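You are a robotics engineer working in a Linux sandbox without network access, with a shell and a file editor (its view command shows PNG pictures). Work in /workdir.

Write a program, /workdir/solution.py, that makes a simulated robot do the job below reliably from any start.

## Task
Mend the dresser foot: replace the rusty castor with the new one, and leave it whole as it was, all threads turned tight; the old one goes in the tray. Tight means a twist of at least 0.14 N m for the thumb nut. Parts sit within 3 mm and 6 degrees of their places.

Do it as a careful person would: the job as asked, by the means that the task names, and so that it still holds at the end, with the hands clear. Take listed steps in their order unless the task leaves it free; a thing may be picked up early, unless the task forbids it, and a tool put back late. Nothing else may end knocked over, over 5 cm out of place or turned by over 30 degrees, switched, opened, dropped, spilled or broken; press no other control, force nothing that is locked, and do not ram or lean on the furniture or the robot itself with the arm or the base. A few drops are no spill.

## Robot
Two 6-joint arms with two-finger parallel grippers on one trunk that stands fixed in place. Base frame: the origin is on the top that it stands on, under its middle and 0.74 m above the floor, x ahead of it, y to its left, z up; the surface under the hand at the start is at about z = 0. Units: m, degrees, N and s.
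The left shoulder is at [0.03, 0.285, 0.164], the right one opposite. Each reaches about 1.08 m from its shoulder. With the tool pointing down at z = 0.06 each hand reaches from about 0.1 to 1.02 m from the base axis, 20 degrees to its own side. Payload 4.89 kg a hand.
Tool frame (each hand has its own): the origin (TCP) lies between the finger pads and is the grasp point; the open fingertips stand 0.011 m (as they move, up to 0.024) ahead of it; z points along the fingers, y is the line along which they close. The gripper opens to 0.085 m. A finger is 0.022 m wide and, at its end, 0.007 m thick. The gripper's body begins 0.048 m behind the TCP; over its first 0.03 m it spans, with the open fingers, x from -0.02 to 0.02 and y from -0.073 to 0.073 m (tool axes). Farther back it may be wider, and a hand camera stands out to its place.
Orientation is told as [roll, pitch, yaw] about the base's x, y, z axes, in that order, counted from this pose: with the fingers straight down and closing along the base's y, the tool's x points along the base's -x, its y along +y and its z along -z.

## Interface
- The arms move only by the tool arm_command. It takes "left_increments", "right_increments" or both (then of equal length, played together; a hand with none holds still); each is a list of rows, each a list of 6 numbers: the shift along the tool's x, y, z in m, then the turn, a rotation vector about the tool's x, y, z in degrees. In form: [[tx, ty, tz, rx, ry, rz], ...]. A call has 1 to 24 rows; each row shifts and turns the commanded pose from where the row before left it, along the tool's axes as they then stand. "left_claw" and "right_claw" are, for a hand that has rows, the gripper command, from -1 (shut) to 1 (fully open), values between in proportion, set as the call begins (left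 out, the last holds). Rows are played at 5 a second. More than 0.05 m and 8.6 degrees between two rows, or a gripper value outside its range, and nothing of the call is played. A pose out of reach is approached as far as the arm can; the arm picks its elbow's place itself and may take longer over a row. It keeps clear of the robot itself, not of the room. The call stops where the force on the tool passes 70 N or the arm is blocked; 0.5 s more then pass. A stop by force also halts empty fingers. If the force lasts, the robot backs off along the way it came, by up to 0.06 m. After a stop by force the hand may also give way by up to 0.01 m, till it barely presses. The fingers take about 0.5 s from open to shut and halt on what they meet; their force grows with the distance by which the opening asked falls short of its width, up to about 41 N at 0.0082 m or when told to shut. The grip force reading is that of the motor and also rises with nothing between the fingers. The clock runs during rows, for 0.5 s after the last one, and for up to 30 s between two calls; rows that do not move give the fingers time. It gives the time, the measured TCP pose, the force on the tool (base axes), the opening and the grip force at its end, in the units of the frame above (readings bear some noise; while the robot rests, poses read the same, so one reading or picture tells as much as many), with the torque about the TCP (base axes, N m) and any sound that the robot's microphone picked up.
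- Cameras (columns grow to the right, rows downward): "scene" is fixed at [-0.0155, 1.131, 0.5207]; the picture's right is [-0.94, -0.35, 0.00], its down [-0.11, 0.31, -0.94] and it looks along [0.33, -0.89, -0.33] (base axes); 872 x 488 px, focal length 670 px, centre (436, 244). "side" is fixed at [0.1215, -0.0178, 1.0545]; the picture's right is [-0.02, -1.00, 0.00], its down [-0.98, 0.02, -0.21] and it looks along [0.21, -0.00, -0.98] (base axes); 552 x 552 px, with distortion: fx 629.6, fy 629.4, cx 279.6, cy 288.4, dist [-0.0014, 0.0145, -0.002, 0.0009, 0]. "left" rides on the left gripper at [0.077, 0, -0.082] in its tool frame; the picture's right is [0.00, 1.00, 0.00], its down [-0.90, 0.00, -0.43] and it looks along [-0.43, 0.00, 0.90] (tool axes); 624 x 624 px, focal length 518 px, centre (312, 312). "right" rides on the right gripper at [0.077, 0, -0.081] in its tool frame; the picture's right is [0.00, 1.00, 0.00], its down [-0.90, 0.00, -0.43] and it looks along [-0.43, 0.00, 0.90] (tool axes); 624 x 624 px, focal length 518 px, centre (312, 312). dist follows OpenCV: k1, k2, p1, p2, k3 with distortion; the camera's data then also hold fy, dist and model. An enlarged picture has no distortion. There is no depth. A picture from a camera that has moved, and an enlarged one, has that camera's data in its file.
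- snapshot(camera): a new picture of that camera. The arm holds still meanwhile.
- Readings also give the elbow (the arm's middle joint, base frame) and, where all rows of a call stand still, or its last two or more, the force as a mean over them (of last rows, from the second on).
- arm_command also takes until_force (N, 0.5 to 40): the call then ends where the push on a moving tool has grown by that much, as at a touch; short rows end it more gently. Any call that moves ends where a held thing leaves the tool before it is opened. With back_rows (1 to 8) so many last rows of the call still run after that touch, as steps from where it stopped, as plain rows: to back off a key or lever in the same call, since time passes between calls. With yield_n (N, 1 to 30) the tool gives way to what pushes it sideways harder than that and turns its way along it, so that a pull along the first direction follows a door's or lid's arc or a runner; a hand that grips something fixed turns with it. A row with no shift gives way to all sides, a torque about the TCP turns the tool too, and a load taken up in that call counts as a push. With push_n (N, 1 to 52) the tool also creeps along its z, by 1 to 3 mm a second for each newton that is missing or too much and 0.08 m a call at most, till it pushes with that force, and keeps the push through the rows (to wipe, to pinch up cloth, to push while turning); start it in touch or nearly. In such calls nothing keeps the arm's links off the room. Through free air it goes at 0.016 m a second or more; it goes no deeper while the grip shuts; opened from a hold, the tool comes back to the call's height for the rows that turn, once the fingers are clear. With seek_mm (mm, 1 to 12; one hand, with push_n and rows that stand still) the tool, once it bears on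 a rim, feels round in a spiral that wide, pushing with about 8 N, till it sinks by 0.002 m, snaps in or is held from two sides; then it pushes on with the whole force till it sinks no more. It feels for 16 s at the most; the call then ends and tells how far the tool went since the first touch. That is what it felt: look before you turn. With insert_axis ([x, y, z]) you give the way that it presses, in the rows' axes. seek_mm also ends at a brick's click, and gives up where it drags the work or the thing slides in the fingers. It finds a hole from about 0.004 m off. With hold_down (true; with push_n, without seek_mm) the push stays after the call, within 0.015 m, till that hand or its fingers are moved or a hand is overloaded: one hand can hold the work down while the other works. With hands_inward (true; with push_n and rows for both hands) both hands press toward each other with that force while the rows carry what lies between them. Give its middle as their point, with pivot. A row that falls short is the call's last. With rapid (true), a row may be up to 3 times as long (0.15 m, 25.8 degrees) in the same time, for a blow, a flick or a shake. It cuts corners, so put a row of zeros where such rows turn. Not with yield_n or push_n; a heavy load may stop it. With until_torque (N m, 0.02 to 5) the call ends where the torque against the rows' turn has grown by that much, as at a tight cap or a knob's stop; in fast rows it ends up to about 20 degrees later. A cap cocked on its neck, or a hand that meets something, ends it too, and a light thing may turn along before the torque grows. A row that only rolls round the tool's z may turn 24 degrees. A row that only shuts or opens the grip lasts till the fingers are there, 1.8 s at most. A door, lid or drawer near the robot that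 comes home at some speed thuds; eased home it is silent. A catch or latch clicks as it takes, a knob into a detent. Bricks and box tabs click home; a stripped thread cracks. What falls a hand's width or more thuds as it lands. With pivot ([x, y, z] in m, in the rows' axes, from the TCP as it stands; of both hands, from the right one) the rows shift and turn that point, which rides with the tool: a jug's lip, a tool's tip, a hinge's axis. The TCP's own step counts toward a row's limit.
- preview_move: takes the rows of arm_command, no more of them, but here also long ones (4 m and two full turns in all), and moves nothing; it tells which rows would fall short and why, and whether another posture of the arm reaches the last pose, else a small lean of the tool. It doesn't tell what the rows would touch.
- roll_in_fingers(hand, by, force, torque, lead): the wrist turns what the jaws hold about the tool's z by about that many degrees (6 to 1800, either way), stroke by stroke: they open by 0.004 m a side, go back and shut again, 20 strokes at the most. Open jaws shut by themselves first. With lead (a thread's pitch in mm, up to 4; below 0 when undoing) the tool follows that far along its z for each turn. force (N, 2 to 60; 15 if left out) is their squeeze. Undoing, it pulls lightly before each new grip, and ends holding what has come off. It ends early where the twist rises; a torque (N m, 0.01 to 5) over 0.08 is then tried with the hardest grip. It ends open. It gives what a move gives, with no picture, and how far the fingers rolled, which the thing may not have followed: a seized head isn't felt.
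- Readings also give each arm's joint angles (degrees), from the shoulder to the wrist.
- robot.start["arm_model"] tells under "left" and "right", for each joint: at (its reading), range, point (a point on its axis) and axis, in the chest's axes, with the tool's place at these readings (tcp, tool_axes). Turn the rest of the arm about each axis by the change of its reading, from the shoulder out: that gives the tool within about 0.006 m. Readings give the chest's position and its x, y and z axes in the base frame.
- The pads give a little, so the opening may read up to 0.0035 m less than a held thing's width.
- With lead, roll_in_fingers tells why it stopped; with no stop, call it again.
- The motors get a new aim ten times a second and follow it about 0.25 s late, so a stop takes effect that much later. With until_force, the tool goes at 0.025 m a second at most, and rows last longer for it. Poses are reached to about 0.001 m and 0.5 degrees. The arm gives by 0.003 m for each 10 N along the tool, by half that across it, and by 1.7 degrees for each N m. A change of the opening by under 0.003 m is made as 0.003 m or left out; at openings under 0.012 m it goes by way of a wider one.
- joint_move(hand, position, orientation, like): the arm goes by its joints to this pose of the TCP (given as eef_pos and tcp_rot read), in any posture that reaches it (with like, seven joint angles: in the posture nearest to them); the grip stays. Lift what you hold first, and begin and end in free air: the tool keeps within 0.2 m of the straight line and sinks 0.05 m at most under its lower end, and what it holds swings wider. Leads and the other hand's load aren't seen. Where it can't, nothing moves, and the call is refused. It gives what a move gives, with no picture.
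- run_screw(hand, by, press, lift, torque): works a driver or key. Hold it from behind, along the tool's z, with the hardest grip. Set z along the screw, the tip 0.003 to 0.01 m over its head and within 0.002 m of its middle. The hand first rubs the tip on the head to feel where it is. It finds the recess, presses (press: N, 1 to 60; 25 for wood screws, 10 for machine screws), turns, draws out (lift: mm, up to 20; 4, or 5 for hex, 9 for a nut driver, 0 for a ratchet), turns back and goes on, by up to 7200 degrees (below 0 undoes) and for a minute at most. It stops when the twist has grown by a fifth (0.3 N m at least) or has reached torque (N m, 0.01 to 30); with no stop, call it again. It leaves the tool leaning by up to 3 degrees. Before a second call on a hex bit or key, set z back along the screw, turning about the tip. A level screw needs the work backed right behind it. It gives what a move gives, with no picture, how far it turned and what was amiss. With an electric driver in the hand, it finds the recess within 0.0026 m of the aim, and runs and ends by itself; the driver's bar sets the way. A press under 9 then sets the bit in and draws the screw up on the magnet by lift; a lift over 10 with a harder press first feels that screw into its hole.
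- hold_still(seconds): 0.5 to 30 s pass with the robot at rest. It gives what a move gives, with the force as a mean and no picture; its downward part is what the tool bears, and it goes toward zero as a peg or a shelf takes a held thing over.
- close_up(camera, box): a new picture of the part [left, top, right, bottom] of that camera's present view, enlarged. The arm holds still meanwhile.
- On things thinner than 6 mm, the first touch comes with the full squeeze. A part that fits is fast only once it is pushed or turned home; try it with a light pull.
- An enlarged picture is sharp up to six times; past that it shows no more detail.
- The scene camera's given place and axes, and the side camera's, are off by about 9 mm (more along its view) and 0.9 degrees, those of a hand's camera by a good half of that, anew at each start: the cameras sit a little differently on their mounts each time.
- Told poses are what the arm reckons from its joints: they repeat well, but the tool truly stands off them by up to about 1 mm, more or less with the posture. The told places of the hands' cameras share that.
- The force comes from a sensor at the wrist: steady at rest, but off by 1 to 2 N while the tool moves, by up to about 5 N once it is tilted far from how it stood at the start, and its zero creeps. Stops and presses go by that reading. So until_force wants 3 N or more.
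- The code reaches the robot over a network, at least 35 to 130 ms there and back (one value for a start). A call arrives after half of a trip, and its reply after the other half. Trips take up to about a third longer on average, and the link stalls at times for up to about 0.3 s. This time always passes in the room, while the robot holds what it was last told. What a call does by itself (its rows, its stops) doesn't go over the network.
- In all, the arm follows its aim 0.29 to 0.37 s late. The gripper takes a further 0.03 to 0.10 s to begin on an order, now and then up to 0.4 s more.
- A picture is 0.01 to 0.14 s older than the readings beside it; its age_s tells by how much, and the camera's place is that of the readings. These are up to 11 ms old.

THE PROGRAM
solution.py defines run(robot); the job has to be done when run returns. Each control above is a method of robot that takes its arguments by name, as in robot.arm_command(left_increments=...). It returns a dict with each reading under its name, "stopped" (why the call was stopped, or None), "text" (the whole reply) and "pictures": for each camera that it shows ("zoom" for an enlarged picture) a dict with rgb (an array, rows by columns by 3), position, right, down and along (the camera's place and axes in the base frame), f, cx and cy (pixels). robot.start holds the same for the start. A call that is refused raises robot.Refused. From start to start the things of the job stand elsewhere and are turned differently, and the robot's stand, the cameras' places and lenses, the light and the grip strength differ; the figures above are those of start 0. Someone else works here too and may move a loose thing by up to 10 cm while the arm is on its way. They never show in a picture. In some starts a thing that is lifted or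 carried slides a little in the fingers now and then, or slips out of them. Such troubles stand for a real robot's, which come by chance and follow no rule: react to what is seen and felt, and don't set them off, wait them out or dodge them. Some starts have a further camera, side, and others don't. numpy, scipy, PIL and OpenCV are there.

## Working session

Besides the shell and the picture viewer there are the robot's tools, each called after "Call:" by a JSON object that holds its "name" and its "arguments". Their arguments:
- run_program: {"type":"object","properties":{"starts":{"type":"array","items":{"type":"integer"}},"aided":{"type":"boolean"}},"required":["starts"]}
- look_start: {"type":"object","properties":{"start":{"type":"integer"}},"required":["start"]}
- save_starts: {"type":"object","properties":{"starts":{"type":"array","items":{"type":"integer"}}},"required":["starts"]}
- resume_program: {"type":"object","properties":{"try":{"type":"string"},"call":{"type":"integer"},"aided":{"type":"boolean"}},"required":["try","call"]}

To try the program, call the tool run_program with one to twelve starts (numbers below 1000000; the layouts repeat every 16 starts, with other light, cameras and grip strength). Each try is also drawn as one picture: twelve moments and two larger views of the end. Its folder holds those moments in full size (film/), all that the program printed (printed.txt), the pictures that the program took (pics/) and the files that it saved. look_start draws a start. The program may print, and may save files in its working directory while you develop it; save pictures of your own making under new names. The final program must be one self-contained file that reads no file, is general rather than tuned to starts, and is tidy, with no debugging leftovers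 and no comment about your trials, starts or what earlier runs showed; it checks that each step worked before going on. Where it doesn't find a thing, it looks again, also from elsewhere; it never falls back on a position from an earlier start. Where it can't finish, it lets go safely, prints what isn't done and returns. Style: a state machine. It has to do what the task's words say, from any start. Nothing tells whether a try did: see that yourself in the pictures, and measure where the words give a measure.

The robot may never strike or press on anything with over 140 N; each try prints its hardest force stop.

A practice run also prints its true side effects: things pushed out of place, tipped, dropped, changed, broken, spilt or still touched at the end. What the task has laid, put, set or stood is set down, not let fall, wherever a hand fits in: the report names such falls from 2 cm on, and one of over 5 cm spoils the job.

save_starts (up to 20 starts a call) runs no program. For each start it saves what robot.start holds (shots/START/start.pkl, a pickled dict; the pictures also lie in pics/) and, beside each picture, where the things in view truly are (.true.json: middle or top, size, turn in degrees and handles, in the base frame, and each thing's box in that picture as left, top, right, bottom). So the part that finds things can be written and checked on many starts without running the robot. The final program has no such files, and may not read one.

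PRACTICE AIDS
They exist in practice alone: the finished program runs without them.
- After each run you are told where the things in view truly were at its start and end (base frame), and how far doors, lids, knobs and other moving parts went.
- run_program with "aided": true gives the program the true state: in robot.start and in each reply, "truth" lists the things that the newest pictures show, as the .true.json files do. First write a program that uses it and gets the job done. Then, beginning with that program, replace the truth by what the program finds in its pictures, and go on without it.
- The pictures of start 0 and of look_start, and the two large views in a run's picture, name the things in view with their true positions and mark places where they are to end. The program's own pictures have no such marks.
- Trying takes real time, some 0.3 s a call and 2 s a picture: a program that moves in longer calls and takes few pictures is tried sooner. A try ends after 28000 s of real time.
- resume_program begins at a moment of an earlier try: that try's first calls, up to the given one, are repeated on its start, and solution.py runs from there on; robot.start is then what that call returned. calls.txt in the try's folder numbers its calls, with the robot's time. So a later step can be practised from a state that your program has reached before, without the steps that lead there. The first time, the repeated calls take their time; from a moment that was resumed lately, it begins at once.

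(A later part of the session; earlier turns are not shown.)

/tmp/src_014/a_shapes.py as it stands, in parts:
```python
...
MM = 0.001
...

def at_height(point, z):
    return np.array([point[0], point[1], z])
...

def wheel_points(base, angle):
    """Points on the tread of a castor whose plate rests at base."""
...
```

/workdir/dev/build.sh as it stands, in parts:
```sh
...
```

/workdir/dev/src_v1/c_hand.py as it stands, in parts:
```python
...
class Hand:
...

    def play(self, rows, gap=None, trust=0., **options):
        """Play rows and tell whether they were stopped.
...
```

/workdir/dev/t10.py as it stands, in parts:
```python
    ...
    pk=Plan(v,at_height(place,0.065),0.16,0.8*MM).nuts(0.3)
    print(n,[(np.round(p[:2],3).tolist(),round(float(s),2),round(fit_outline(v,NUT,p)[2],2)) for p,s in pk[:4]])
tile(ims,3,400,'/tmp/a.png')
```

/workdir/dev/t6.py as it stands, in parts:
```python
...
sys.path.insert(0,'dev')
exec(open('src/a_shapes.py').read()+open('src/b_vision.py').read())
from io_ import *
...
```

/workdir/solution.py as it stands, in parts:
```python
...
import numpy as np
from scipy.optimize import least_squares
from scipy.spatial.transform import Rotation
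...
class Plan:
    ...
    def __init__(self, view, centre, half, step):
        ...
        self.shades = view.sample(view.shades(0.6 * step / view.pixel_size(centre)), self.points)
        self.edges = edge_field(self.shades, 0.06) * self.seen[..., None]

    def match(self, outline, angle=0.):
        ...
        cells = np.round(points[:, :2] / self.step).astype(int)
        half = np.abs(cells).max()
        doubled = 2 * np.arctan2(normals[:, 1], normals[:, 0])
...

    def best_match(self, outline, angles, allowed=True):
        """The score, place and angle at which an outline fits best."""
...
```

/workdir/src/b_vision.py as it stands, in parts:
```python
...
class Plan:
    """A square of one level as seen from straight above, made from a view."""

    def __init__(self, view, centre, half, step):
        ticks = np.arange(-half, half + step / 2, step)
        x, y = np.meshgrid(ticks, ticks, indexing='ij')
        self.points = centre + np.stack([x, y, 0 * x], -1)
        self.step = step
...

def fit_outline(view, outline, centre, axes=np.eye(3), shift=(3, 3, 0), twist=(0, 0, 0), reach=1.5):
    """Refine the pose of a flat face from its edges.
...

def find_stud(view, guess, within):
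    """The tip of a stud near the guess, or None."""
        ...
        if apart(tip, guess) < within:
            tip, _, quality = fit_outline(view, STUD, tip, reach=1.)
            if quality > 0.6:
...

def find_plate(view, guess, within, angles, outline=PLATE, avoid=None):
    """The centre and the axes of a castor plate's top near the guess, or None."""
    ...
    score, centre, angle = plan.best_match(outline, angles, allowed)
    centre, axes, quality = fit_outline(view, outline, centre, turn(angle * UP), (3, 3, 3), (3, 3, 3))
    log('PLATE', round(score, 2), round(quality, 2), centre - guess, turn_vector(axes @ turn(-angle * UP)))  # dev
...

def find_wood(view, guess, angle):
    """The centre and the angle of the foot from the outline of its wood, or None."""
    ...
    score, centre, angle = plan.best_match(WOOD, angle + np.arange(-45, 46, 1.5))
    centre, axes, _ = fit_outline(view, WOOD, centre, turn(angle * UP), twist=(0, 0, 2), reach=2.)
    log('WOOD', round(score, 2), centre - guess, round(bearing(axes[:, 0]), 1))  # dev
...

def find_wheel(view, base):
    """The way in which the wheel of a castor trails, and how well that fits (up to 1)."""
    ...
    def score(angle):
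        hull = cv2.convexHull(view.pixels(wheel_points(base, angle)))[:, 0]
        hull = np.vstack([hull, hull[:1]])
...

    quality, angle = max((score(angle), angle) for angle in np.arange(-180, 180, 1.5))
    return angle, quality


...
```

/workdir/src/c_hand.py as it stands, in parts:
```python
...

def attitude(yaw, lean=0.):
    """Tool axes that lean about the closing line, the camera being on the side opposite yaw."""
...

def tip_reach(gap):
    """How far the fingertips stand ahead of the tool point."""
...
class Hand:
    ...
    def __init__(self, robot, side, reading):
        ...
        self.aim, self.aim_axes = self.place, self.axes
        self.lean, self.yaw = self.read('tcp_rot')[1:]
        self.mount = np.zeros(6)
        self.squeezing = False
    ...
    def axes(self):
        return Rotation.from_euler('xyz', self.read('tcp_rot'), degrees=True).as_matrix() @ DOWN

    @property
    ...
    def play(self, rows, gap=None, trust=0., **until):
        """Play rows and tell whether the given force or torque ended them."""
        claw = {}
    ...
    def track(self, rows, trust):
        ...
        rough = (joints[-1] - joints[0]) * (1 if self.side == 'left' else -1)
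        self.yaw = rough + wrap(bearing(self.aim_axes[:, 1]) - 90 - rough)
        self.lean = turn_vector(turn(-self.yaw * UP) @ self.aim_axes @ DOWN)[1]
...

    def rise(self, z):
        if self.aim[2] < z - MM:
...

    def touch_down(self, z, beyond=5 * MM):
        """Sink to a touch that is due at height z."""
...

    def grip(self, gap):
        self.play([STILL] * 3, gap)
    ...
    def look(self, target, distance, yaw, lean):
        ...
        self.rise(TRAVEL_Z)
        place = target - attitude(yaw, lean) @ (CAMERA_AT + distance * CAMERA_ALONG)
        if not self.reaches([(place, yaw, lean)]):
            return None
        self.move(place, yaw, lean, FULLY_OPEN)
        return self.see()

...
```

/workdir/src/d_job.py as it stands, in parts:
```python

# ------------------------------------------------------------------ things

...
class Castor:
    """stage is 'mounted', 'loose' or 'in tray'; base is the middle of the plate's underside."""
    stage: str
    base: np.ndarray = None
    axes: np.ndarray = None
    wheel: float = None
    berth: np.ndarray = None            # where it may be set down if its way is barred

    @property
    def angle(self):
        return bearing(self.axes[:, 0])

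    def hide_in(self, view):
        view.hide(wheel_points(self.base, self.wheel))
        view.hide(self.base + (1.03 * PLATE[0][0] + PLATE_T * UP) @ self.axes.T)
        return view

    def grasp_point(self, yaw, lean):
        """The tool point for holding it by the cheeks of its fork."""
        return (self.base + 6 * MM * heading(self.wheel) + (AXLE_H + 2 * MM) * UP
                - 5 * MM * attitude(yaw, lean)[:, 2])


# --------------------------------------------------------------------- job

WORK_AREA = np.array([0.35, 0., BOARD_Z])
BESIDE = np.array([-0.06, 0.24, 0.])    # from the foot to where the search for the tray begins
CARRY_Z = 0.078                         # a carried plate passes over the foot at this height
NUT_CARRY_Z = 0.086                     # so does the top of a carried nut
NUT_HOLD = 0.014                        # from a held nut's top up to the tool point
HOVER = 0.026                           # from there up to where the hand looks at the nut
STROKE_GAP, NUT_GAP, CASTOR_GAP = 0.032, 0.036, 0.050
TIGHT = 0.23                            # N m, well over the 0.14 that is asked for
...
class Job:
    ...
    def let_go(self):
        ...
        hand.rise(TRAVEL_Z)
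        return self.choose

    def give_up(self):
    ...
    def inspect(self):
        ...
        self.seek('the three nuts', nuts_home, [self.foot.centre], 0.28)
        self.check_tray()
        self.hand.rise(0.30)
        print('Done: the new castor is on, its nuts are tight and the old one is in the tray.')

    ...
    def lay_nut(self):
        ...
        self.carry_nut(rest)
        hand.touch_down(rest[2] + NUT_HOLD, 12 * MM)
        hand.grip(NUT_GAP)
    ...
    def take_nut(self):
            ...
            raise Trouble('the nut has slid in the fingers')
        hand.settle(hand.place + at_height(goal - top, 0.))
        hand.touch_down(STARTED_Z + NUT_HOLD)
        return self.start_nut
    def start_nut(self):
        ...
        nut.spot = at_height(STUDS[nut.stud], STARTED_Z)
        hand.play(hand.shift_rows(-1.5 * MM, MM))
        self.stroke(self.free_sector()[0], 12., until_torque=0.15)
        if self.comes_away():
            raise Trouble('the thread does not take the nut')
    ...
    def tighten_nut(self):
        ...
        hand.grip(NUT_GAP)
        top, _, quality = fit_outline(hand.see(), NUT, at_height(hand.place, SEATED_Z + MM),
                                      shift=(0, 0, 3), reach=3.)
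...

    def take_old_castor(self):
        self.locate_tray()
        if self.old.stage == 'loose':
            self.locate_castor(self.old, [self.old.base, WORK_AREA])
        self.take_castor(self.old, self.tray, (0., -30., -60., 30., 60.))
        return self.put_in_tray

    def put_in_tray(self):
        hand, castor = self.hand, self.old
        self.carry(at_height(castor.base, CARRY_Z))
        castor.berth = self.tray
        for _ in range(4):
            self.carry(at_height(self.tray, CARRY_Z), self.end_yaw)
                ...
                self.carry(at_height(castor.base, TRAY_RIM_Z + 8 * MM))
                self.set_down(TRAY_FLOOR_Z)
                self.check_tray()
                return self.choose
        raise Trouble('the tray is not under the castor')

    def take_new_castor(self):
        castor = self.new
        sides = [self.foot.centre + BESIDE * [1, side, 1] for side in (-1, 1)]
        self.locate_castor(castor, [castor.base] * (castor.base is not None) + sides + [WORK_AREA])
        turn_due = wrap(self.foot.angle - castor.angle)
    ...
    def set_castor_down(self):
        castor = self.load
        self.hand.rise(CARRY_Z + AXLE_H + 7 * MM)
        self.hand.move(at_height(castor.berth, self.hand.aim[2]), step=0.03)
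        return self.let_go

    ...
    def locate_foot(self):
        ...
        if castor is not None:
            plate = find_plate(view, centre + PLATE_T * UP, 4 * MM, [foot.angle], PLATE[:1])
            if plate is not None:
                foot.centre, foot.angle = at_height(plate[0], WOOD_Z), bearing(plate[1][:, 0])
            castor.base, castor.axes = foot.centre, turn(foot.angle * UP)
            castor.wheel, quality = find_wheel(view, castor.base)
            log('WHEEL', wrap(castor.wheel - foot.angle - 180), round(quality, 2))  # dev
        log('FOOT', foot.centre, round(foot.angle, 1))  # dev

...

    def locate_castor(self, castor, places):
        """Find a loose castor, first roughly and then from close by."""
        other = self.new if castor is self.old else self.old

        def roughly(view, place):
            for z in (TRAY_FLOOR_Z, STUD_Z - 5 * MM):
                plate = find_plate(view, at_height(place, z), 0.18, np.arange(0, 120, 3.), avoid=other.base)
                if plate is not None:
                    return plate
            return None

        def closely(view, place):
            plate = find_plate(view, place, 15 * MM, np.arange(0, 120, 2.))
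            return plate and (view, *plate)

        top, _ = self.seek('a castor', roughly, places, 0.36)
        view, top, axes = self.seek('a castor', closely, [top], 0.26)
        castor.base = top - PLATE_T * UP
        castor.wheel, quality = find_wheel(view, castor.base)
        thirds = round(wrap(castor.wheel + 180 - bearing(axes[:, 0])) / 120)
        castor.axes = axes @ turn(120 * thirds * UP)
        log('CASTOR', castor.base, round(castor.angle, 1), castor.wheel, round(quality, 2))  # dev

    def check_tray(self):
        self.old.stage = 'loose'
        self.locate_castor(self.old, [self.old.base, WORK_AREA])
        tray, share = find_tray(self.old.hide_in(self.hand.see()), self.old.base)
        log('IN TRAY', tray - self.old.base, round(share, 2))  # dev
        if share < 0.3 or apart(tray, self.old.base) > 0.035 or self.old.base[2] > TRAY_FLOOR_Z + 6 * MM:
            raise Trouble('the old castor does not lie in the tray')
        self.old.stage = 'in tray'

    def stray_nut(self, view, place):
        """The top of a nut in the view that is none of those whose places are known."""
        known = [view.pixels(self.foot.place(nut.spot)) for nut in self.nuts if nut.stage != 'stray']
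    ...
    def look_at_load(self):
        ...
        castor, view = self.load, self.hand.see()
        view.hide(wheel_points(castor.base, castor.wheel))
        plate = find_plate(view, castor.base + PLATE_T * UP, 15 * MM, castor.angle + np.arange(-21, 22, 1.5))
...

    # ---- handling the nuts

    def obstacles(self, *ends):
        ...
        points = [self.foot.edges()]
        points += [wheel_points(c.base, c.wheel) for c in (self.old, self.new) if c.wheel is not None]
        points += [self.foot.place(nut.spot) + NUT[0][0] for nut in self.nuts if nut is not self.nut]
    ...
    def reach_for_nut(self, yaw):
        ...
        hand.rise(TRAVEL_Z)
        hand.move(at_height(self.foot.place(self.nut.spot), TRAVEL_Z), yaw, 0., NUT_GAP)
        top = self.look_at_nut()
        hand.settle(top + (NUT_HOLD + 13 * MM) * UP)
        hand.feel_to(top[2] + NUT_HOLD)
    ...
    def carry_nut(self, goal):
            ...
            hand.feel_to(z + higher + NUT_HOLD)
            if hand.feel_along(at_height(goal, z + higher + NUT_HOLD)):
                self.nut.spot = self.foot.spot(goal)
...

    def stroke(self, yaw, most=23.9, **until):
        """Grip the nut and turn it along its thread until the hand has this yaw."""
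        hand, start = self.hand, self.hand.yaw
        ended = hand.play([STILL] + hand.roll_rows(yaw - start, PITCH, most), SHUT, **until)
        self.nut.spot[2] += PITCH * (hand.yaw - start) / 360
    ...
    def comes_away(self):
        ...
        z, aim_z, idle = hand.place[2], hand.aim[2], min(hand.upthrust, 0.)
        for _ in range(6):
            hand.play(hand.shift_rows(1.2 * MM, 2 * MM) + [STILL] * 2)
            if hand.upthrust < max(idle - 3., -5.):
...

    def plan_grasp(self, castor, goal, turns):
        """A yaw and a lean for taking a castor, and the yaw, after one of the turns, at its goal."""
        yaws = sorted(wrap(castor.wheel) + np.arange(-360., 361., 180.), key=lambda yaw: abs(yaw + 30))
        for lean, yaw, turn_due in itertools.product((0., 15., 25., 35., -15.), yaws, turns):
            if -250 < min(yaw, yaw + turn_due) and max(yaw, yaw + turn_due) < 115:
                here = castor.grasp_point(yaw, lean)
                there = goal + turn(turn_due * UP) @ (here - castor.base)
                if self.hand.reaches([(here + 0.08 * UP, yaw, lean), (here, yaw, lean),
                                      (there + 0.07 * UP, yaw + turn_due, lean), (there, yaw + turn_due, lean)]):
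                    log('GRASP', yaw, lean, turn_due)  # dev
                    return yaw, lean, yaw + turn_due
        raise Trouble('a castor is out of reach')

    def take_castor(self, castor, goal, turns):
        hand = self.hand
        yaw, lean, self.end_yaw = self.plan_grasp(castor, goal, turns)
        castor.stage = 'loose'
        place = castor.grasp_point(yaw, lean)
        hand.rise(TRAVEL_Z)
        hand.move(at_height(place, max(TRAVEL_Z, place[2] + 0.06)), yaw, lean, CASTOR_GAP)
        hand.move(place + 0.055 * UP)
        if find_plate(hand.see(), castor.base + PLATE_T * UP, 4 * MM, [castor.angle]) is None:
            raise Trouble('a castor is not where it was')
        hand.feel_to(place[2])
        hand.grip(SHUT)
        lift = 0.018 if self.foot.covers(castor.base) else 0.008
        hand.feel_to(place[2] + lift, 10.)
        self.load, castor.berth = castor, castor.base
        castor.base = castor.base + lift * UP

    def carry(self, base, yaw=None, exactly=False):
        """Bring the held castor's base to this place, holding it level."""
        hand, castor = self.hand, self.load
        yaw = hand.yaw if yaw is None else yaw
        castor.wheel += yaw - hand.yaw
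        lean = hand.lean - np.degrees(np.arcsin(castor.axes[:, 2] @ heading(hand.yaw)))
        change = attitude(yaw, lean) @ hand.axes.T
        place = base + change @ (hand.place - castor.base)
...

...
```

```bash
cd /workdir && grep -E "^#(290) " runs/015_start12/log.txt | cut -c100-500;  grep -E "^#(290|291|292) " runs/015_start9/log.txt | cut -c100-500; for a in "0 229 234" "19 160 165" "19 176 181" "6 235 240"; do set -- $a; echo S$1; python3 dev/dg.py runs/015_start$1/log.txt $2 $3 -c | grep "^#" | cut -c1-170; done; python3 dev/dg.py runs/015_start0/log.txt 234 246 -t | grep "T#";python3 dev/dg.py runs/015_start19/log.txt 164 195 -t | grep "T#"; python3 dev/dg.py runs/015_start6/log.txt 296 320 -t | grep "T#"
```

```text
g 0.0192 43.8 
0.0] g 0.0248 42.1 
2] g 0.0248 42.0 
0.0] g 0.014 2.7 
S0
#229 t403.1 L3r  0.3326 -0.0704 0.0914 0.1 -0.1 -38.0 F 0.27 0.01 -0.61 T -0.03 0.02 0.01 g 0.0231 40.2 
#230 t404.5 L3r  0.3329 -0.0705 0.0926 0.1 -0.1 -38.0 F 0.07 -0.41 -0.94 T 0.04 0.0 0.0 g 0.0231 41.3 
#231 t405.7 L2r until_force: 5.0 0.3327 -0.0704 0.0995 0.1 -0.1 -38.0 F 0.0 -0.2 -0.4 T 0.01 -0.01 0.01 g 0.0231 40.6 
#232 t407.0 L3r  0.3327 -0.0705 0.0992 0.1 -0.1 -89.7 F -0.1 -0.3 -0.6 T 0.03 -0.01 0.01 g 0.0231 41.5 
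#233 t409.4 L11r until_force: 3.0 0.3779 -0.0658 0.0995 0.0 0.0 -89.6 F -0.3 -0.4 0.5 T 0.03 -0.06 0.02 g 0.012 0.1 row 11 : the held thing left the tool
#234 t411.0 L3r claw: np.float64(-0.153) 0.3781 -0.0658 0.0994 0.0 0.0 -89.6 F -0.16 -0.43 0.48 T 0.03 -0.04 0.01 g 0.036 0.1 
S19
#160 t288.3 L3r  0.4079 -0.1046 0.091 0.1 -0.3 53.3 F -0.91 2.67 -1.33 T 0.08 -0.14 -0.01 g 0.025 41.6 
#161 t289.6 L3r  0.408 -0.1057 0.0928 -0.1 -0.2 53.1 F -0.84 -0.54 -1.03 T 0.08 -0.13 0.0 g 0.0246 41.9 
#162 t290.9 L2r until_force: 5.0 0.4082 -0.1057 0.0996 -0.1 -0.2 53.1 F -0.8 -0.5 -1.3 T 0.05 -0.13 -0.04 g 0.0246 41.8 
#163 t292.0 L2r  0.4081 -0.1056 0.0992 0.0 -0.2 7.0 F 0.0 -0.6 -1.1 T 0.05 -0.01 0.0 g 0.0246 41.8 
#164 t294.3 L11r until_force: 3.0 0.4231 -0.1431 0.0998 0.0 -0.2 7.0 F -0.9 -0.7 0.4 T 0.05 -0.12 -0.01 g 0.0117 0.0 row 9 : the held thing left the tool
#165 t295.9 L3r claw: np.float64(-0.153) 0.4231 -0.1433 0.0998 0.0 -0.2 7.0 F -0.78 -0.36 0.62 T -0.03 -0.1 0.0 g 0.0363 0.1 
S19
#176 t305.8 L1r  0.4179 -0.1327 0.0923 0.2 0.1 -12.1 F -0.6 -0.3 -0.1 T 0.01 -0.07 0.0 g 0.0367 0.1 
#177 t307.2 L3r until_force: 5.0 0.4177 -0.1322 0.0788 0.2 0.1 -12.1 F -0.6 0.1 0.1 T -0.03 -0.09 0.01 g 0.0367 0.0 
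#178 t309.0 L3r claw: -0.718 0.4177 -0.1318 0.0788 -0.3 -0.1 -12.1 F -0.63 0.13 0.1 T -0.04 -0.06 0.01 g 0.023 41.7 
#179 t310.7 L5r until_force: 5.0 0.4176 -0.1317 0.0998 -0.3 -0.1 -12.1 F -0.5 -0.2 0.0 T 0.02 -0.06 0.01 g 0.023 0.1 
#180 t311.2 L5r until_force: 3.0 0.4179 -0.1323 0.0998 -0.3 -0.1 -12.1 F 0.2 -0.4 0.3 T 0.03 0.03 0.0 g 0.0117 0.1 row 1 : the held thing left the tool
#181 t312.8 L3r claw: np.float64(-0.153) 0.4178 -0.1326 0.0998 -0.3 -0.1 -12.1 F 0.02 -0.16 0.13 T 0.01 0.01 0.0 g 0.0363 0.0 
S6
#235 t416.3 L3r  0.2883 -0.1163 0.0929 0.0 -0.3 -42.7 F -0.16 0.06 -0.59 T 0.01 -0.05 -0.01 g 0.0231 44.2 
#236 t417.5 L2r until_force: 5.0 0.288 -0.1162 0.099 0.0 -0.3 -42.7 F 0.6 0.0 -1.1 T -0.03 0.06 -0.02 g 0.0231 44.7 
#237 t418.8 L3r  0.2882 -0.1159 0.0995 -0.1 -0.2 -100.6 F -0.5 -0.1 -0.1 T -0.01 -0.07 -0.03 g 0.0231 45.1 
#238 t421.8 L11r until_force: 3.0 0.3393 -0.1163 0.0993 -0.1 -0.2 -100.6 F -0.4 -0.2 -0.2 T 0.0 -0.06 -0.01 g 0.0231 45.4 
#239 t423.8 L16r until_force: 4.0 0.3392 -0.1159 0.0824 -0.1 -0.2 -100.6 F -0.3 -0.1 0.6 T -0.03 -0.05 0.0 g 0.0231 44.1 row 7 : FORCE
#240 t425.3 L12r until_force: 4.0 0.3392 -0.1158 0.0824 -0.1 -0.2 -100.6 F -0.6 0.1 0.7 T -0.04 -0.06 0.0 g 0.0231 44.2 row 4 : FORCE
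   T#238 nut [0.421, -0.035, 0.057] -104.0; nut [0.347, 0.05, 0.057] -33.0; nut [0.369, -0.068, 0.057] -118.0
   T#169 nut [0.418, -0.132, 0.057] -115.0; nut [0.373, -0.05, 0.057] -46.0; nut [0.332, -0.165, 0.06] -81.0; rusty castor [0.365, -0.111, 0.054] -81.0; tray [0.267, 0.149, 0.023] -88.0
   T#185 nut [0.42, -0.131, 0.057] -124.0
   T#315 new castor [0.336, -0.265, 0.014] -70.0
```

```bash
cd /workdir && cp -r src /tmp/src_015 && python3 - <<'E'
def sub(f,a,b):
    s=open(f).read(); assert s.count(a)==1,(f,a,s.count(a)); open(f,'w').write(s.replace(a,b))
def between(f,a,b,new):
    s=open(f).read(); assert s.count(a)==1,(f,a,s.count(a)); i=s.index(a); j=s.index(b,i) if b else len(s); open(f,'w').write(s[:i]+new+s[j:])
A='src/a_shapes.py'; J='src/d_job.py'; H='src/c_hand.py'; V='src/b_vision.py'
# ---- shapes
sub(A,'''def at_height(point, z):''','''def tilt_of(axes):
    return np.degrees(np.arccos(min(axes[2, 2], 1.)))


def upright(axes):
    """The axes, turned the shortest way so that their z points up."""
    return turn(np.degrees(np.cross(axes[:, 2], UP)) / np.sinc(tilt_of(axes) / 180)) @ axes


def at_height(point, z):''')
between(A,'def wheel_points',None,'''def wheel_points(base, fork):
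    """Points on the tread of a castor; the x of the fork's axes is the way that it trails."""
    spokes = heading(np.arange(0, 360, 10.))[:, [0, 2, 1]]
    rims = [[TRAIL, side * (WHEEL_W / 2 - 1.5 * MM + bevel), AXLE_H] + (WHEEL_R - bevel) * spokes
            for side in (-1, 1) for bevel in (0, 1.5 * MM)]
    return base + np.vstack(rims) @ fork.T
''')
# ---- vision
sub(V,'''    """A square of one level as seen from straight above, made from a view."""

    def __init__(self, view, centre, half, step):''','''    """A square of a plane, level unless axes are given, as seen face on; made from a view."""

    def __init__(self, view, centre, half, step, axes=np.eye(3)):''')
sub(V,"self.points = centre + np.stack([x, y, 0 * x], -1)","self.points = centre + np.stack([x, y, 0 * x], -1) @ axes.T")
between(V,'def fit_outline','def find_stud','''def edge_misses(view, points, normals, centre, axes, reach):
    """How far (mm) the edges in a view lie from a flat outline, and how its pose changes that."""
    arms, across = points @ axes.T, normals @ axes.T
    offsets, seen = first_edges(view, centre + arms, across, reach * MM)
    rays = centre + arms - view.position
    levers = across - np.outer((across * rays).sum(1) / (rays @ axes[:, 2]), axes[:, 2])
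    return offsets / MM, np.hstack([levers, np.cross(arms, levers)]), seen


def fit_outline(views, outline, centre, axes=np.eye(3), shift=(3, 3, 0), twist=(0, 0, 0), reach=1.5):
    """Refine the pose of a flat face from its edges in one or more views.

    shift (mm) and twist (degrees) tell how far the pose may be off along and about the base
    axes, and reach (mm) how far from the outline its edges are sought. Returns the centre, the
    axes, and the share of the outline's visible part that lies on an edge.
    """
    points, normals = (np.vstack(part) for part in zip(*outline))
    parts = np.repeat(np.eye(len(outline)), [len(edge[0]) for edge in outline], 0)
    spread = np.r_[np.multiply(shift, MM), np.radians(twist), [0.5 * MM] * len(outline)]
    moved = np.zeros(len(spread))
    for span in (reach, reach, (reach + 1) / 2, 1.):
        offsets, levers, seen = map(np.concatenate, zip(
            *(edge_misses(view, points, normals, centre, axes, span) for view in views)))
        found = np.isfinite(offsets)
        if found.sum() < 20:
            return centre, axes, 0.
        rows = (np.hstack([levers, np.vstack([parts] * len(views))]) * spread)[found] / MM
        offsets, weights = offsets[found], np.ones(found.sum())
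        for scale in (1., 0.6, 0.4, 0.3, 0.3, 0.3):
            weighted = rows.T * weights ** 2
            step = np.linalg.solve(weighted @ rows + 0.5 * np.eye(len(spread)),
                                   weighted @ offsets - 0.5 * moved)
            misses = offsets - rows @ step
            weights = 1 / (1 + (misses / scale) ** 2)
        moved[:6] += step[:6]
        centre = centre + (step * spread)[:3]
        axes = turn(np.degrees((step * spread)[3:6])) @ axes
    return centre, axes, (abs(misses) < 0.45).sum() / max(seen.sum(), len(seen) / 2)


def find_nut(view, guess, within):
    """The top of an upright nut near the guess and at its height, or None."""
    for top, score in Plan(view, guess, within + 20 * MM, 0.6 * MM).nuts(0.45):
        if apart(top, guess) < within:
            top, _, quality = fit_outline([view], NUT, top)
            if score > 0.7 or quality > 0.55:
                return top
    return None


''')
sub(V,"fit_outline(view, STUD","fit_outline([view], STUD")
sub(V,"fit_outline(view, WOOD","fit_outline([view], WOOD")
sub(V,"fit_outline(view, outline, centre, turn","fit_outline([view], outline, centre, turn")
E
cat > dev/faults.py <<'E'

# ---- dev fault injection: drop the load somewhere on its way ----
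import zlib
MOST_TROUBLES=60
_rng=None
_carry=Job.carry; _along=Hand.feel_along
DROPS={'castor':0,'nut':0}
def _drop(hand):
    log('INJECT',hand.place); hand.play([STILL]*2,hand.gap+8*MM); hand.play([STILL]*3,SHUT)
def _rand(hand):
    global _rng
    if _rng is None: _rng=np.random.default_rng(zlib.crc32(str(hand.robot.start['left_eef_pos']).encode()))
    return _rng.random()
E
grep -n "wheel\|attitude\|\.lean\|\.move(\|settle(" src/c_hand.py src/d_job.py | wc -l
```

```text
41
```

```bash
cd /workdir && cat > dev/ed.py <<'E'
def sub(f,a,b):
    s=open(f).read(); assert s.count(a)==1,(f,a,s.count(a)); open(f,'w').write(s.replace(a,b))
def between(f,a,b,new):
    s=open(f).read(); assert s.count(a)==1,(f,a,s.count(a)); i=s.index(a); j=s.index(b,i+1) if b else len(s); open(f,'w').write(s[:i]+new+s[j:])
A='/workdir/src/a_shapes.py'; J='/workdir/src/d_job.py'; H='/workdir/src/c_hand.py'; V='/workdir/src/b_vision.py'
E
python3 - <<'E'
exec(open('/workdir/dev/ed.py').read())
between(V,'def find_plate','def find_wood','''def find_plate(view, guess, axes, within, turns=(0.,), outline=PLATE):
    """The centre and the axes of a castor plate's top that lies about as guessed, or None."""
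    plan = Plan(view, guess, within + 0.08, max(0.8 * MM, 2 * view.pixel_size(guess)), axes)
    score, centre, angle = plan.best_match(outline, turns, apart(plan.points, guess) < within)
    centre, found, quality = fit_outline([view], outline, centre, axes @ turn(angle * UP), (3, 3, 3), (3, 3, 3))
    log('PLATE', round(score, 2), round(quality, 2), centre - guess, turn_vector(found @ axes.T))  # dev
    return (centre, found) if score > 0.55 or (score > 0.25 and quality > 0.48) else None


def find_loose_plate(views, guess, avoid):
    """The same for a plate that lies anywhere near, level or askew, from views of two sides."""
    tilts = [turn(tilt * heading(way)) for tilt in (0, 12, 24, 36)
             for way in np.linspace(0, 360, max(tilt // 2, 1), endpoint=False)]
    seeds = []
    for axes, z in itertools.product(tilts, np.arange(-0.04, 0.13, 0.028)):
        plan = Plan(views[0], at_height(guess, z), 0.24, 3 * MM, axes)
        heights = plan.points[..., 2]
        allowed = (heights > BOARD_Z + tilt_of(axes) * 0.5 * MM) & (heights < 0.09)
        if avoid is not None:
            allowed &= apart(plan.points, avoid) > 0.06
        if allowed.any():
            score, centre, angle = plan.best_match(PLATE, range(0, 120, 5), allowed)
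            seeds.append((score, centre, axes @ turn(angle * UP)))
    poses = []
    for _, centre, axes in sorted(seeds, key=lambda seed: -seed[0])[:30]:
        for some, reach in ((views[:1], 4.), (views, 5.), (views, 2.)):
            centre, axes, _ = fit_outline(some, PLATE, centre, axes, (8, 8, 12), (8, 8, 4), reach)
        scores = [Plan(view, centre, 0.075, 1.5 * MM, axes).match(PLATE)[50, 50] for view in views]
        poses.append((np.mean(scores), centre, axes))
    score, centre, axes = max(poses, key=lambda pose: pose[0])
    log('LOOSE', round(score, 2), centre, turn_vector(axes), round(tilt_of(axes), 1))  # dev
    return (centre, axes) if score > 0.5 else None


''')
between(V,'def find_wheel','    blur =','''def find_fork(view, base, axes):
    """The axes of the fork of a castor whose plate has this pose, from its wheel's outline."""
''')
sub(V,"view.pixels(wheel_points(base, angle))","view.pixels(wheel_points(base, axes @ turn(angle * UP)))")
sub(V,'''    quality, angle = max((score(angle), angle) for angle in np.arange(-180, 180, 1.5))
    return angle, quality
''','''    angle = max(np.arange(-180, 180, 1.5), key=score)
    log('FORK', wrap(angle - 180), round(score(angle), 2))  # dev
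    return axes @ turn(angle * UP)
''')
# ---- hand
between(H,'def attitude','def tip_reach','''def attitude(yaw, lean=0., tip=0.):
    """Tool axes that lean about the closing line and tip across it; the camera is opposite yaw."""
    return Rotation.from_euler('ZYX', [yaw, lean, tip], degrees=True).as_matrix() @ DOWN


def angles_of(axes, near):
    """The yaw, lean and tip of tool axes, the yaw being taken near the given one."""
    yaw, lean, tip = Rotation.from_matrix(axes @ DOWN).as_euler('ZYX', degrees=True)
    return np.array([near + wrap(yaw - near), lean, tip])


''')
sub(H,"        self.lean, self.yaw = self.read('tcp_rot')[1:]\n","        self.angles = angles_of(self.axes, 0.)\n")
sub(H,'''        return Rotation.from_euler('xyz', self.read('tcp_rot'), degrees=True).as_matrix() @ DOWN
''','''        return attitude(*self.read('tcp_rot')[::-1])

    @property
    def yaw(self):
        return self.angles[0]
''')
between(H,"        self.yaw = rough +",'    def rise','''        self.angles = angles_of(self.aim_axes, rough)
        self.angles[1:] = self.angles[1:].round()

    def rows_through(self, stops, step=0.045, swing=7.5):
        """The rows that lead in straight lines through stops, each a place and angles."""
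        rows, axes = [], self.aim_axes
        for (a, angles_a), (b, angles_b) in itertools.pairwise([(self.aim, self.angles), *stops]):
            change = np.subtract(angles_b, angles_a)
            count = int(max(np.linalg.norm(b - a) / step, abs(change).sum() / swing)) + 1
            for done in np.arange(1, count + 1) / count:
                following = attitude(*(angles_a + done * change))
                rows.append([*((b - a) @ axes / count), *turn_vector(axes.T @ following)])
                axes = following
        return rows

    def reaches(self, stops):
        preview = self.robot.preview_move(**self.increments(self.rows_through(stops, 0.1, 60.)))
        return 'fall short' not in preview['text']

    def move(self, place, angles=None, gap=None, step=0.045, trust=0.4):
        stop = np.asarray(place), self.angles if angles is None else angles
        self.play(self.rows_through([stop], step), gap, trust)
        if np.linalg.norm(self.place - place) > 6 * MM:
            raise Trouble('a place is out of reach')

    def settle(self, place, angles):
        """Move, and make up for what the joints fall short by."""
        for _ in range(3):
            self.move(place, angles, step=0.02, trust=0.8)
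            if apart(self.place, place) < 0.4 * MM:
                break

''')
between(H,'    def touch_down','    def grip','''    def feel_along(self, place, force):
        """Go slowly to a place, and tell whether the way was free."""
        return not self.play(self.rows_through([(place, self.angles)], 5 * MM), trust=0.4, until_force=force)

    def touch_down(self, z, beyond, above):
        """Sink to a touch that is due at height z, give or take what is allowed."""
        for _ in range(2):
            slow = min(self.aim[2] - z, 5 * MM)
            rows = self.shift_rows(z + slow - self.aim[2], 5 * MM)
            if not self.play(rows + self.shift_rows(-slow - beyond, 1.5 * MM), until_force=4.):
                raise Trouble('there is nothing underneath')
            log('TOUCH', round((self.place[2] - z) * 1e3, 1))  # dev
            if self.place[2] < z + 4 * MM:
                break
        if self.place[2] > z + above:
            raise Trouble('the load does not come all the way down')

''')
sub(H,'''        place = target - attitude(yaw, lean) @ (CAMERA_AT + distance * CAMERA_ALONG)
        if not self.reaches([(place, yaw, lean)]):
            return None
        self.move(place, yaw, lean, FULLY_OPEN)
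''','''        angles = yaw, lean, 0.
        place = target - attitude(*angles) @ (CAMERA_AT + distance * CAMERA_ALONG)
        if not self.reaches([(place, angles)]):
            return None
        self.move(place, angles, FULLY_OPEN)
''')
sub(H,'''        """Play rows and tell whether the given force or torque ended them."""''','''        """Play rows and tell whether a force or torque given in the options ended them."""''')
s=open(H).read().replace('**until','**options'); open(H,'w').write(s)
# ---- job
between(J,'''    """stage is 'mounted', 'loose' or 'in tray';''','# ------------------------------------------------------------'+'--------- job','''    """stage is 'mounted', 'loose' or 'in tray'; base is the middle of the plate's underside."""
    stage: str
    base: np.ndarray = None
    axes: np.ndarray = None             # of the plate
    fork: np.ndarray = None             # the axes of the fork, which swivels on the plate
    berth: np.ndarray = None            # where it may be set down if its way is barred

    @property
    def top(self):
        return self.base + PLATE_T * self.axes[:, 2]

    @property
    def angle(self):
        return bearing(upright(self.axes)[:, 0])

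    @property
    def trail(self):
        return bearing(upright(self.fork)[:, 0])

    def hide_in(self, view):
        view.hide(wheel_points(self.base, self.fork))
        view.hide(self.top + 1.03 * PLATE[0][0] @ self.axes.T)
        return view

    def grasp(self, yaw, lean):
        """The tool's place and axes for holding it by the cheeks of its fork."""
        axes = self.fork @ attitude(yaw - self.trail, lean)
        return self.base + self.fork @ [6 * MM, 0., AXLE_H + 2 * MM] - 5 * MM * axes[:, 2], axes


''')
sub(J,"CARRY_Z = 0.078   ","CARRY_Z = 0.084   ")
sub(J,"hand.touch_down(rest[2] + NUT_HOLD, 12 * MM)","hand.touch_down(rest[2] + NUT_HOLD, 12 * MM, 10 * MM)")
sub(J,"hand.touch_down(STARTED_Z + NUT_HOLD)","hand.touch_down(STARTED_Z + NUT_HOLD, 5 * MM, 4 * MM)")
sub(J,"hand.touch_down(hand.place[2] + z - castor.base[2], 8 * MM)","hand.touch_down(hand.place[2] + z - castor.base[2], 8 * MM, 4 * MM)")
sub(J,"hand.settle(hand.place + at_height(goal - top, 0.))","hand.settle(hand.place + at_height(goal - top, 0.), (last, 0., 0.))")
sub(J,'''        hand.play(hand.shift_rows(-1.5 * MM, MM))
        self.stroke(self.free_sector()[0], 12., until_torque=0.15)
''','''        self.stroke(self.free_sector()[0], 12., push_n=7., until_torque=0.15)
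''')
sub(J,"fit_outline(hand.see(), NUT,","fit_outline([hand.see()], NUT,")
sub(J,"        for _ in range(6):\n            hand.play(hand.shift_rows(1.2","        for _ in range(9):\n            hand.play(hand.shift_rows(1.2")
sub(J,"most=23.9, **until):","most=23.9, **options):"); sub(J,"SHUT, **until)","SHUT, **options)")
sub(J,"hand.feel_along(at_height(goal, z + higher + NUT_HOLD))","hand.feel_along(at_height(goal, z + higher + NUT_HOLD), 3.)")
sub(J,"hand.move(at_height(self.foot.place(self.nut.spot), TRAVEL_Z), yaw, 0., NUT_GAP)","hand.move(at_height(self.foot.place(self.nut.spot), TRAVEL_Z), (yaw, 0., 0.), NUT_GAP)")
sub(J,"hand.settle(top + (NUT_HOLD + 13 * MM) * UP)","hand.settle(top + (NUT_HOLD + 13 * MM) * UP, (yaw, 0., 0.))")
sub(J,"[wheel_points(c.base, c.wheel) for c in (self.old, self.new) if c.wheel is not None]","[wheel_points(c.base, c.fork) for c in (self.old, self.new) if c.fork is not None]")
between(J,'    def take_old_castor','    def put_in_tray','''    def take_old_castor(self):
        if self.old.stage == 'loose' and self.lies_in_tray():
            return self.choose
        self.locate_tray()
        self.take_castor(self.old, self.tray, (0., -30., -60., 30., 60.))
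        return self.put_in_tray

''')
sub(J,'''        self.carry(at_height(castor.base, CARRY_Z))
        castor.berth = self.tray
''','''        self.carry(at_height(castor.base, CARRY_Z))
        castor.berth = self.tray
''')
sub(J,'''                self.check_tray()
                return self.choose
''','''                return self.choose
''')
sub(J,'''        self.check_tray()
        self.hand.rise(0.30)''','''        if not self.lies_in_tray():
            raise Trouble('the old castor does not lie in the tray')
        self.hand.rise(0.30)''')
sub(J,'''        self.hand.rise(CARRY_Z + AXLE_H + 7 * MM)
        self.hand.move(at_height(castor.berth, self.hand.aim[2]), step=0.03)
''','''        self.hand.rise(CARRY_Z + AXLE_H + 7 * MM)
        self.hand.feel_along(at_height(castor.berth, self.hand.aim[2]), 4.)
''')
sub(J,'''            plate = find_plate(view, centre + PLATE_T * UP, 4 * MM, [foot.angle], PLATE[:1])
''','''            plate = find_plate(view, centre + PLATE_T * UP, turn(foot.angle * UP), 4 * MM, outline=PLATE[:1])
''')
sub(J,'''            castor.wheel, quality = find_wheel(view, castor.base)
            log('WHEEL', wrap(castor.wheel - foot.angle - 180), round(quality, 2))  # dev
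''','''            castor.fork = find_fork(view, castor.base, castor.axes)
''')
between(J,'    def locate_castor','    def stray_nut','''    def locate_castor(self, castor, places):
        """Find a loose castor, first roughly and then from close by."""
        other = self.new if castor is self.old else self.old

        def roughly(view, place):
            aslant = filter(None, (self.hand.look(place, 0.34, yaw, 0.) for yaw in (-90, 90, 0)))
            return find_loose_plate([view, next(aslant, view)], place, other.base)

        def closely(view, place):
            plate = find_plate(view, place, axes, 6 * MM, (-2., 0., 2.))
            return plate and (view, *plate)

        top, axes = self.seek('a castor', roughly, places, 0.36)
        view, top, axes = self.seek('a castor', closely, [top], 0.26)
        if tilt_of(axes) < 3:
            axes = upright(axes)
        castor.base = top - PLATE_T * axes[:, 2]
        castor.fork = find_fork(view, castor.base, axes)
        thirds = round(wrap(bearing(axes.T @ castor.fork[:, 0]) + 180) / 120)
        castor.axes = axes @ turn(120 * thirds * UP)
        log('CASTOR', castor.base, round(castor.angle, 1), round(castor.trail, 1), round(tilt_of(axes), 1))  # dev

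    def lies_in_tray(self):
        """Find the old castor, and note and tell whether it lies flat in the tray."""
        castor = self.old
        castor.stage = 'loose'
        self.locate_castor(castor, [castor.base, WORK_AREA])
        tray, share = find_tray(castor.hide_in(self.hand.see()), castor.base)
        log('IN TRAY', tray - castor.base, round(share, 2))  # dev
        if share > 0.3 and apart(tray, castor.base) < 0.05 and castor.base[2] < TRAY_FLOOR_Z + 5 * MM:
            castor.stage = 'in tray'
        return castor.stage == 'in tray'

''')
between(J,"        view.hide(wheel_points(castor.base, castor.wheel))",'    # ---- handling the nuts','''        view.hide(wheel_points(castor.base, castor.fork))
        plate = find_plate(view, castor.top, castor.axes, 15 * MM, np.arange(-21, 22, 1.5))
        if plate is None:
            raise Trouble('the plate of the held castor is not seen')
        castor.base, castor.axes = plate[0] - PLATE_T * plate[1][:, 2], plate[1]
        return castor.hide_in(view)

''')
between(J,'    def plan_grasp','    def set_down','''    def plan_grasp(self, castor, goal, turns):
        """The tool's place and angles for taking a castor, and which turn to give it on its way."""
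        yaws = sorted(castor.trail + np.arange(-360., 361., 180.), key=lambda yaw: abs(yaw + 30))
        for lean, yaw, turn_due in itertools.product((0., 15., 25., 35., -15.), yaws, turns):
            here, axes = castor.grasp(yaw, lean)
            angles, end_angles = angles_of(axes, yaw), (yaw + turn_due, lean, 0.)
            there = goal + attitude(*end_angles) @ axes.T @ (here - castor.base)
            if angles[1] < -25 or min(yaw, yaw + turn_due) < -250 or max(yaw, yaw + turn_due) > 115:
                continue
            if self.hand.reaches([(here + 0.08 * UP, angles), (here - 5 * MM * UP, angles),
                                  (there + 0.07 * UP, end_angles), (there - 15 * MM * UP, end_angles)]):
                log('GRASP', angles, lean, turn_due)  # dev
                return here, angles, turn_due
        raise Trouble('a castor is out of reach')

    def take_castor(self, castor, goal, turns):
        hand = self.hand
        place, angles, turn_due = self.plan_grasp(castor, goal, turns)
        over = place + 0.055 * castor.axes[:, 2]
        hand.rise(TRAVEL_Z)
        hand.move(at_height(over, max(TRAVEL_Z, over[2] + 5 * MM)), angles, CASTOR_GAP)
        hand.move(over, angles)
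        castor.stage = 'loose'
        if find_plate(hand.see(), castor.top, castor.axes, 4 * MM) is None:
            raise Trouble('a castor is not where it was')
        if not hand.feel_along(place, 5.):
            raise Trouble('something is in the way')
        hand.grip(SHUT)
        self.load, self.end_yaw = castor, hand.yaw + turn_due
        on_board = castor.base[2] < BOARD_Z + 3 * MM
        if on_board or castor.berth is None:
            castor.berth = castor.base
        lift = 8 * MM if on_board else max(CARRY_Z - castor.base[2], 18 * MM)
        hand.feel_to(place[2] + lift, 10.)
        castor.base = castor.base + lift * UP

    def carry(self, base, yaw=None, exactly=False):
        """Bring the held castor's base to this place, holding it level."""
        hand, castor = self.hand, self.load
        yaw = hand.yaw if yaw is None else yaw
        change = turn((yaw - hand.yaw) * UP) @ upright(castor.axes) @ castor.axes.T
        place, angles = base + change @ (hand.place - castor.base), angles_of(change @ hand.axes, yaw)
        if exactly:
            hand.settle(place, angles)
        else:
            hand.move(place, angles, step=0.03)
        castor.base = base + hand.place - place
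        castor.axes, castor.fork = change @ castor.axes, change @ castor.fork

''')
E
grep -n "wheel\b\|\.lean\|hand.move(\|right.move" src/d_job.py; dev/build.sh
```

```text
175:        self.hand.move([0.45, 0.25, 0.36])
179:            right.move(place)
493:        self.hand.move(due + (NUT_HOLD + HOVER) * UP)
525:        """The yaws between which the fingers can turn the nut without meeting wheel or rim."""
558:        hand.move(at_height(self.foot.place(self.nut.spot), TRAVEL_Z), (yaw, 0., 0.), NUT_GAP)
632:        hand.move(at_height(over, max(TRAVEL_Z, over[2] + 5 * MM)), angles, CASTOR_GAP)
633:        hand.move(over, angles)
657:            hand.move(place, angles, step=0.03)
1327 solution.py
```

```bash
cd /workdir && python3 - <<'E'
exec(open('/workdir/dev/ed.py').read())
sub(J,'''                self.set_down(TRAY_FLOOR_Z)
                return self.choose
        raise Trouble('the tray is not under the castor')
''','''                self.set_down(TRAY_FLOOR_Z)
                return self.check_tray
        raise Trouble('the tray is not under the castor')

    def check_tray(self):
        if not self.lies_in_tray():
            raise Trouble('the old castor does not lie in the tray')
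        return self.choose
''')
sub(J,'''        if not self.lies_in_tray():
            raise Trouble('the old castor does not lie in the tray')
        self.hand.rise(0.30)''','''        self.check_tray()
        self.hand.rise(0.30)''')
E
cat > dev/t11.py <<'E'
exec(open('/workdir/dev/off.py').read())
import time
r=Run('015_start4')
t=time.time(); find_loose_plate([r.view(274),r.view(286)],np.array([0.268,0.36,0.013]),None); print(time.time()-t)
find_loose_plate([r.view(289),r.view(295)],WORK_AREA,None)
r=Run('015_start9')
find_loose_plate([r.view(279),r.view(286)],np.array([0.22,-0.2,0.013]),None)
E
python3 dev/t11.py
```

```text
    LOOSE 0.53 [0.2699 0.3655 0.0163] [ 0.4237  2.0734 69.9197] 2.0
23.83401346206665
    LOOSE 0.88 [ 0.2158 -0.1403  0.0123] [-1.2931 -0.1913  8.5331] 1.3
    LOOSE 0.89 [ 0.2156 -0.1964  0.0129] [  0.1653   1.5817 108.6817] 1.4
```

```bash
cd /workdir && nproc && cat > dev/t11.py <<'E'
exec(open('/workdir/dev/off.py').read())
import time,cProfile,pstats
r=Run('015_start4'); vs=[r.view(274),r.view(286)]
pr=cProfile.Profile(); pr.enable(); find_loose_plate(vs,np.array([0.268,0.36,0.013]),None); pr.disable()
pstats.Stats(pr).sort_stats('tottime').print_stats(8)
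E
python3 dev/t11.py | grep -v "^$" | cut -c1-140
```

```text
2
    LOOSE 0.53 [0.2699 0.3655 0.0163] [ 0.4237  2.0734 69.9197] 2.0
         713296 function calls (713290 primitive calls) in 20.597 seconds
   Ordered by: internal time
   List reduced from 229 to 8 due to restriction <8>
   ncalls  tottime  percall  cumtime  percall filename:lineno(function)
    12264   14.996    0.001   14.996    0.001 {filter2D}
     1838    1.425    0.001    1.463    0.001 <string>:137(pixels)
    13086    0.658    0.000    0.658    0.000 {method 'reduce' of 'numpy.ufunc' objects}
     1838    0.444    0.000    0.444    0.000 {remap}
      600    0.434    0.001    2.429    0.004 <string>:235(first_edges)
     6132    0.397    0.000    0.397    0.000 {method 'at' of 'numpy.ufunc' objects}
     6132    0.261    0.000   16.311    0.003 <string>:189(match)
```

```bash
cd /workdir && python3 - <<'E'
exec(open('/workdir/dev/ed.py').read())
sub(A,"from scipy.optimize","from scipy.fft import fft2, ifft2, next_fast_len\nfrom scipy.optimize")
sub(V,'''        self.edges = edge_field(self.shades, 0.06) * self.seen[..., None]
''','''        edges = edge_field(self.shades, 0.06) @ np.array([1, 1j], np.complex64) * self.seen
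        self.spectrum = fft2(edges, [next_fast_len(len(ticks))] * 2)
''')
between(V,"        half = np.abs(cells).max()",'    def best_match','''        kernel = np.zeros_like(self.spectrum)
        np.add.at(kernel, tuple(-cells.T), (normals @ [1, -1j, 0]) ** 2 / len(cells))
        return ifft2(self.spectrum * fft2(kernel)).real[:len(self.seen), :len(self.seen)]

''')
sub(V,"return (centre, axes) if score > 0.5 else None\n\n\ndef find_wood","return (centre, axes) if score > 0.4 else None\n\n\ndef find_wood")
E
python3 dev/t11.py | grep -v "^$" | cut -c1-140 | head -10; sed -i 's/fit_outline(v,/fit_outline([v],/g' dev/t8.py dev/t9.py dev/t10.py; python3 dev/t10.py | cut -c1-150 | head -2
cat > dev/faults.py <<'E'

# ---- dev fault injection: drop the load somewhere on its way ----
import zlib
MOST_TROUBLES=60
_carry=Job.carry; _along=Hand.feel_along; _rng=[]; _count={}
def _drop(hand):
    log('INJECT',hand.place); hand.play([STILL]*2,hand.gap+6*MM); hand.play([STILL]*3,SHUT)
def _rand(hand):
    if not _rng: _rng.append(np.random.default_rng(zlib.crc32(str(hand.robot.start['left_eef_pos']).encode())+FAULT_SEED))
    return _rng[0].random()
def _fcarry(s,base,yaw=None,exactly=False):
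    c=s.load; k='old' if c is s.old else 'new'
    if apart(base,c.base)>0.07 and c.base[2]>CARRY_Z-0.01 and _count.get(k,0)<CASTOR_DROPS:
        _count[k]=_count.get(k,0)+1
        f=0.15+0.7*_rand(s.hand) if _count[k]>1 else (0.1+0.5*_rand(s.hand) if k=='old' else 0.35+0.6*_rand(s.hand))
        _carry(s,c.base+f*(base-c.base),None if yaw is None else s.hand.yaw+f*(yaw-s.hand.yaw)); _drop(s.hand)
    _carry(s,base,yaw,exactly)
def _falong(h,place,force):
    if force==3. and _count.get('nut',0)<NUT_DROPS and _rand(h)<0.6:
        _count['nut']=_count.get('nut',0)+1
        _along(h,h.aim+_rand(h)*(place-h.aim),force); _drop(h)
    return _along(h,place,force)
Job.carry=_fcarry; Hand.feel_along=_falong
E
cat >> dev/build.sh <<'E'
if [ "$1" = faults ]; then echo "CASTOR_DROPS,NUT_DROPS,FAULT_SEED=$2,$3,$4" >> solution.py; cat dev/faults.py >> solution.py; fi
E
dev/build.sh faults 2 0 0
```

```text
    LOOSE 0.53 [0.2699 0.3655 0.0163] [ 0.4237  2.0734 69.9197] 2.0
         1096565 function calls (1096543 primitive calls) in 6.741 seconds
   Ordered by: internal time
   List reduced from 261 to 8 due to restriction <8>
   ncalls  tottime  percall  cumtime  percall filename:lineno(function)
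     1838    1.414    0.001    1.452    0.001 <string>:138(pixels)
    12583    1.372    0.000    1.372    0.000 {built-in method scipy.fft._pocketfft.pypocketfft.c2c}
     6954    0.634    0.000    0.634    0.000 {method 'reduce' of 'numpy.ufunc' objects}
     1838    0.444    0.000    0.444    0.000 {remap}
      600    0.435    0.001    2.417    0.004 <string>:233(first_edges)
245 [([0.383, 0.044], 1.04, np.float64(0.76)), ([0.418, -0.064], 0.87, np.float64(0.67)), ([0.373, -0.076], 0.87, np.float64(0.38)), ([0.252, -0.212],
248 [([0.383, 0.044], 1.05, np.float64(0.74)), ([0.373, -0.076], 0.89, np.float64(0.49)), ([0.418, -0.064], 0.83, np.float64(0.61)), ([0.354, -0.006],
1329 solution.py
```

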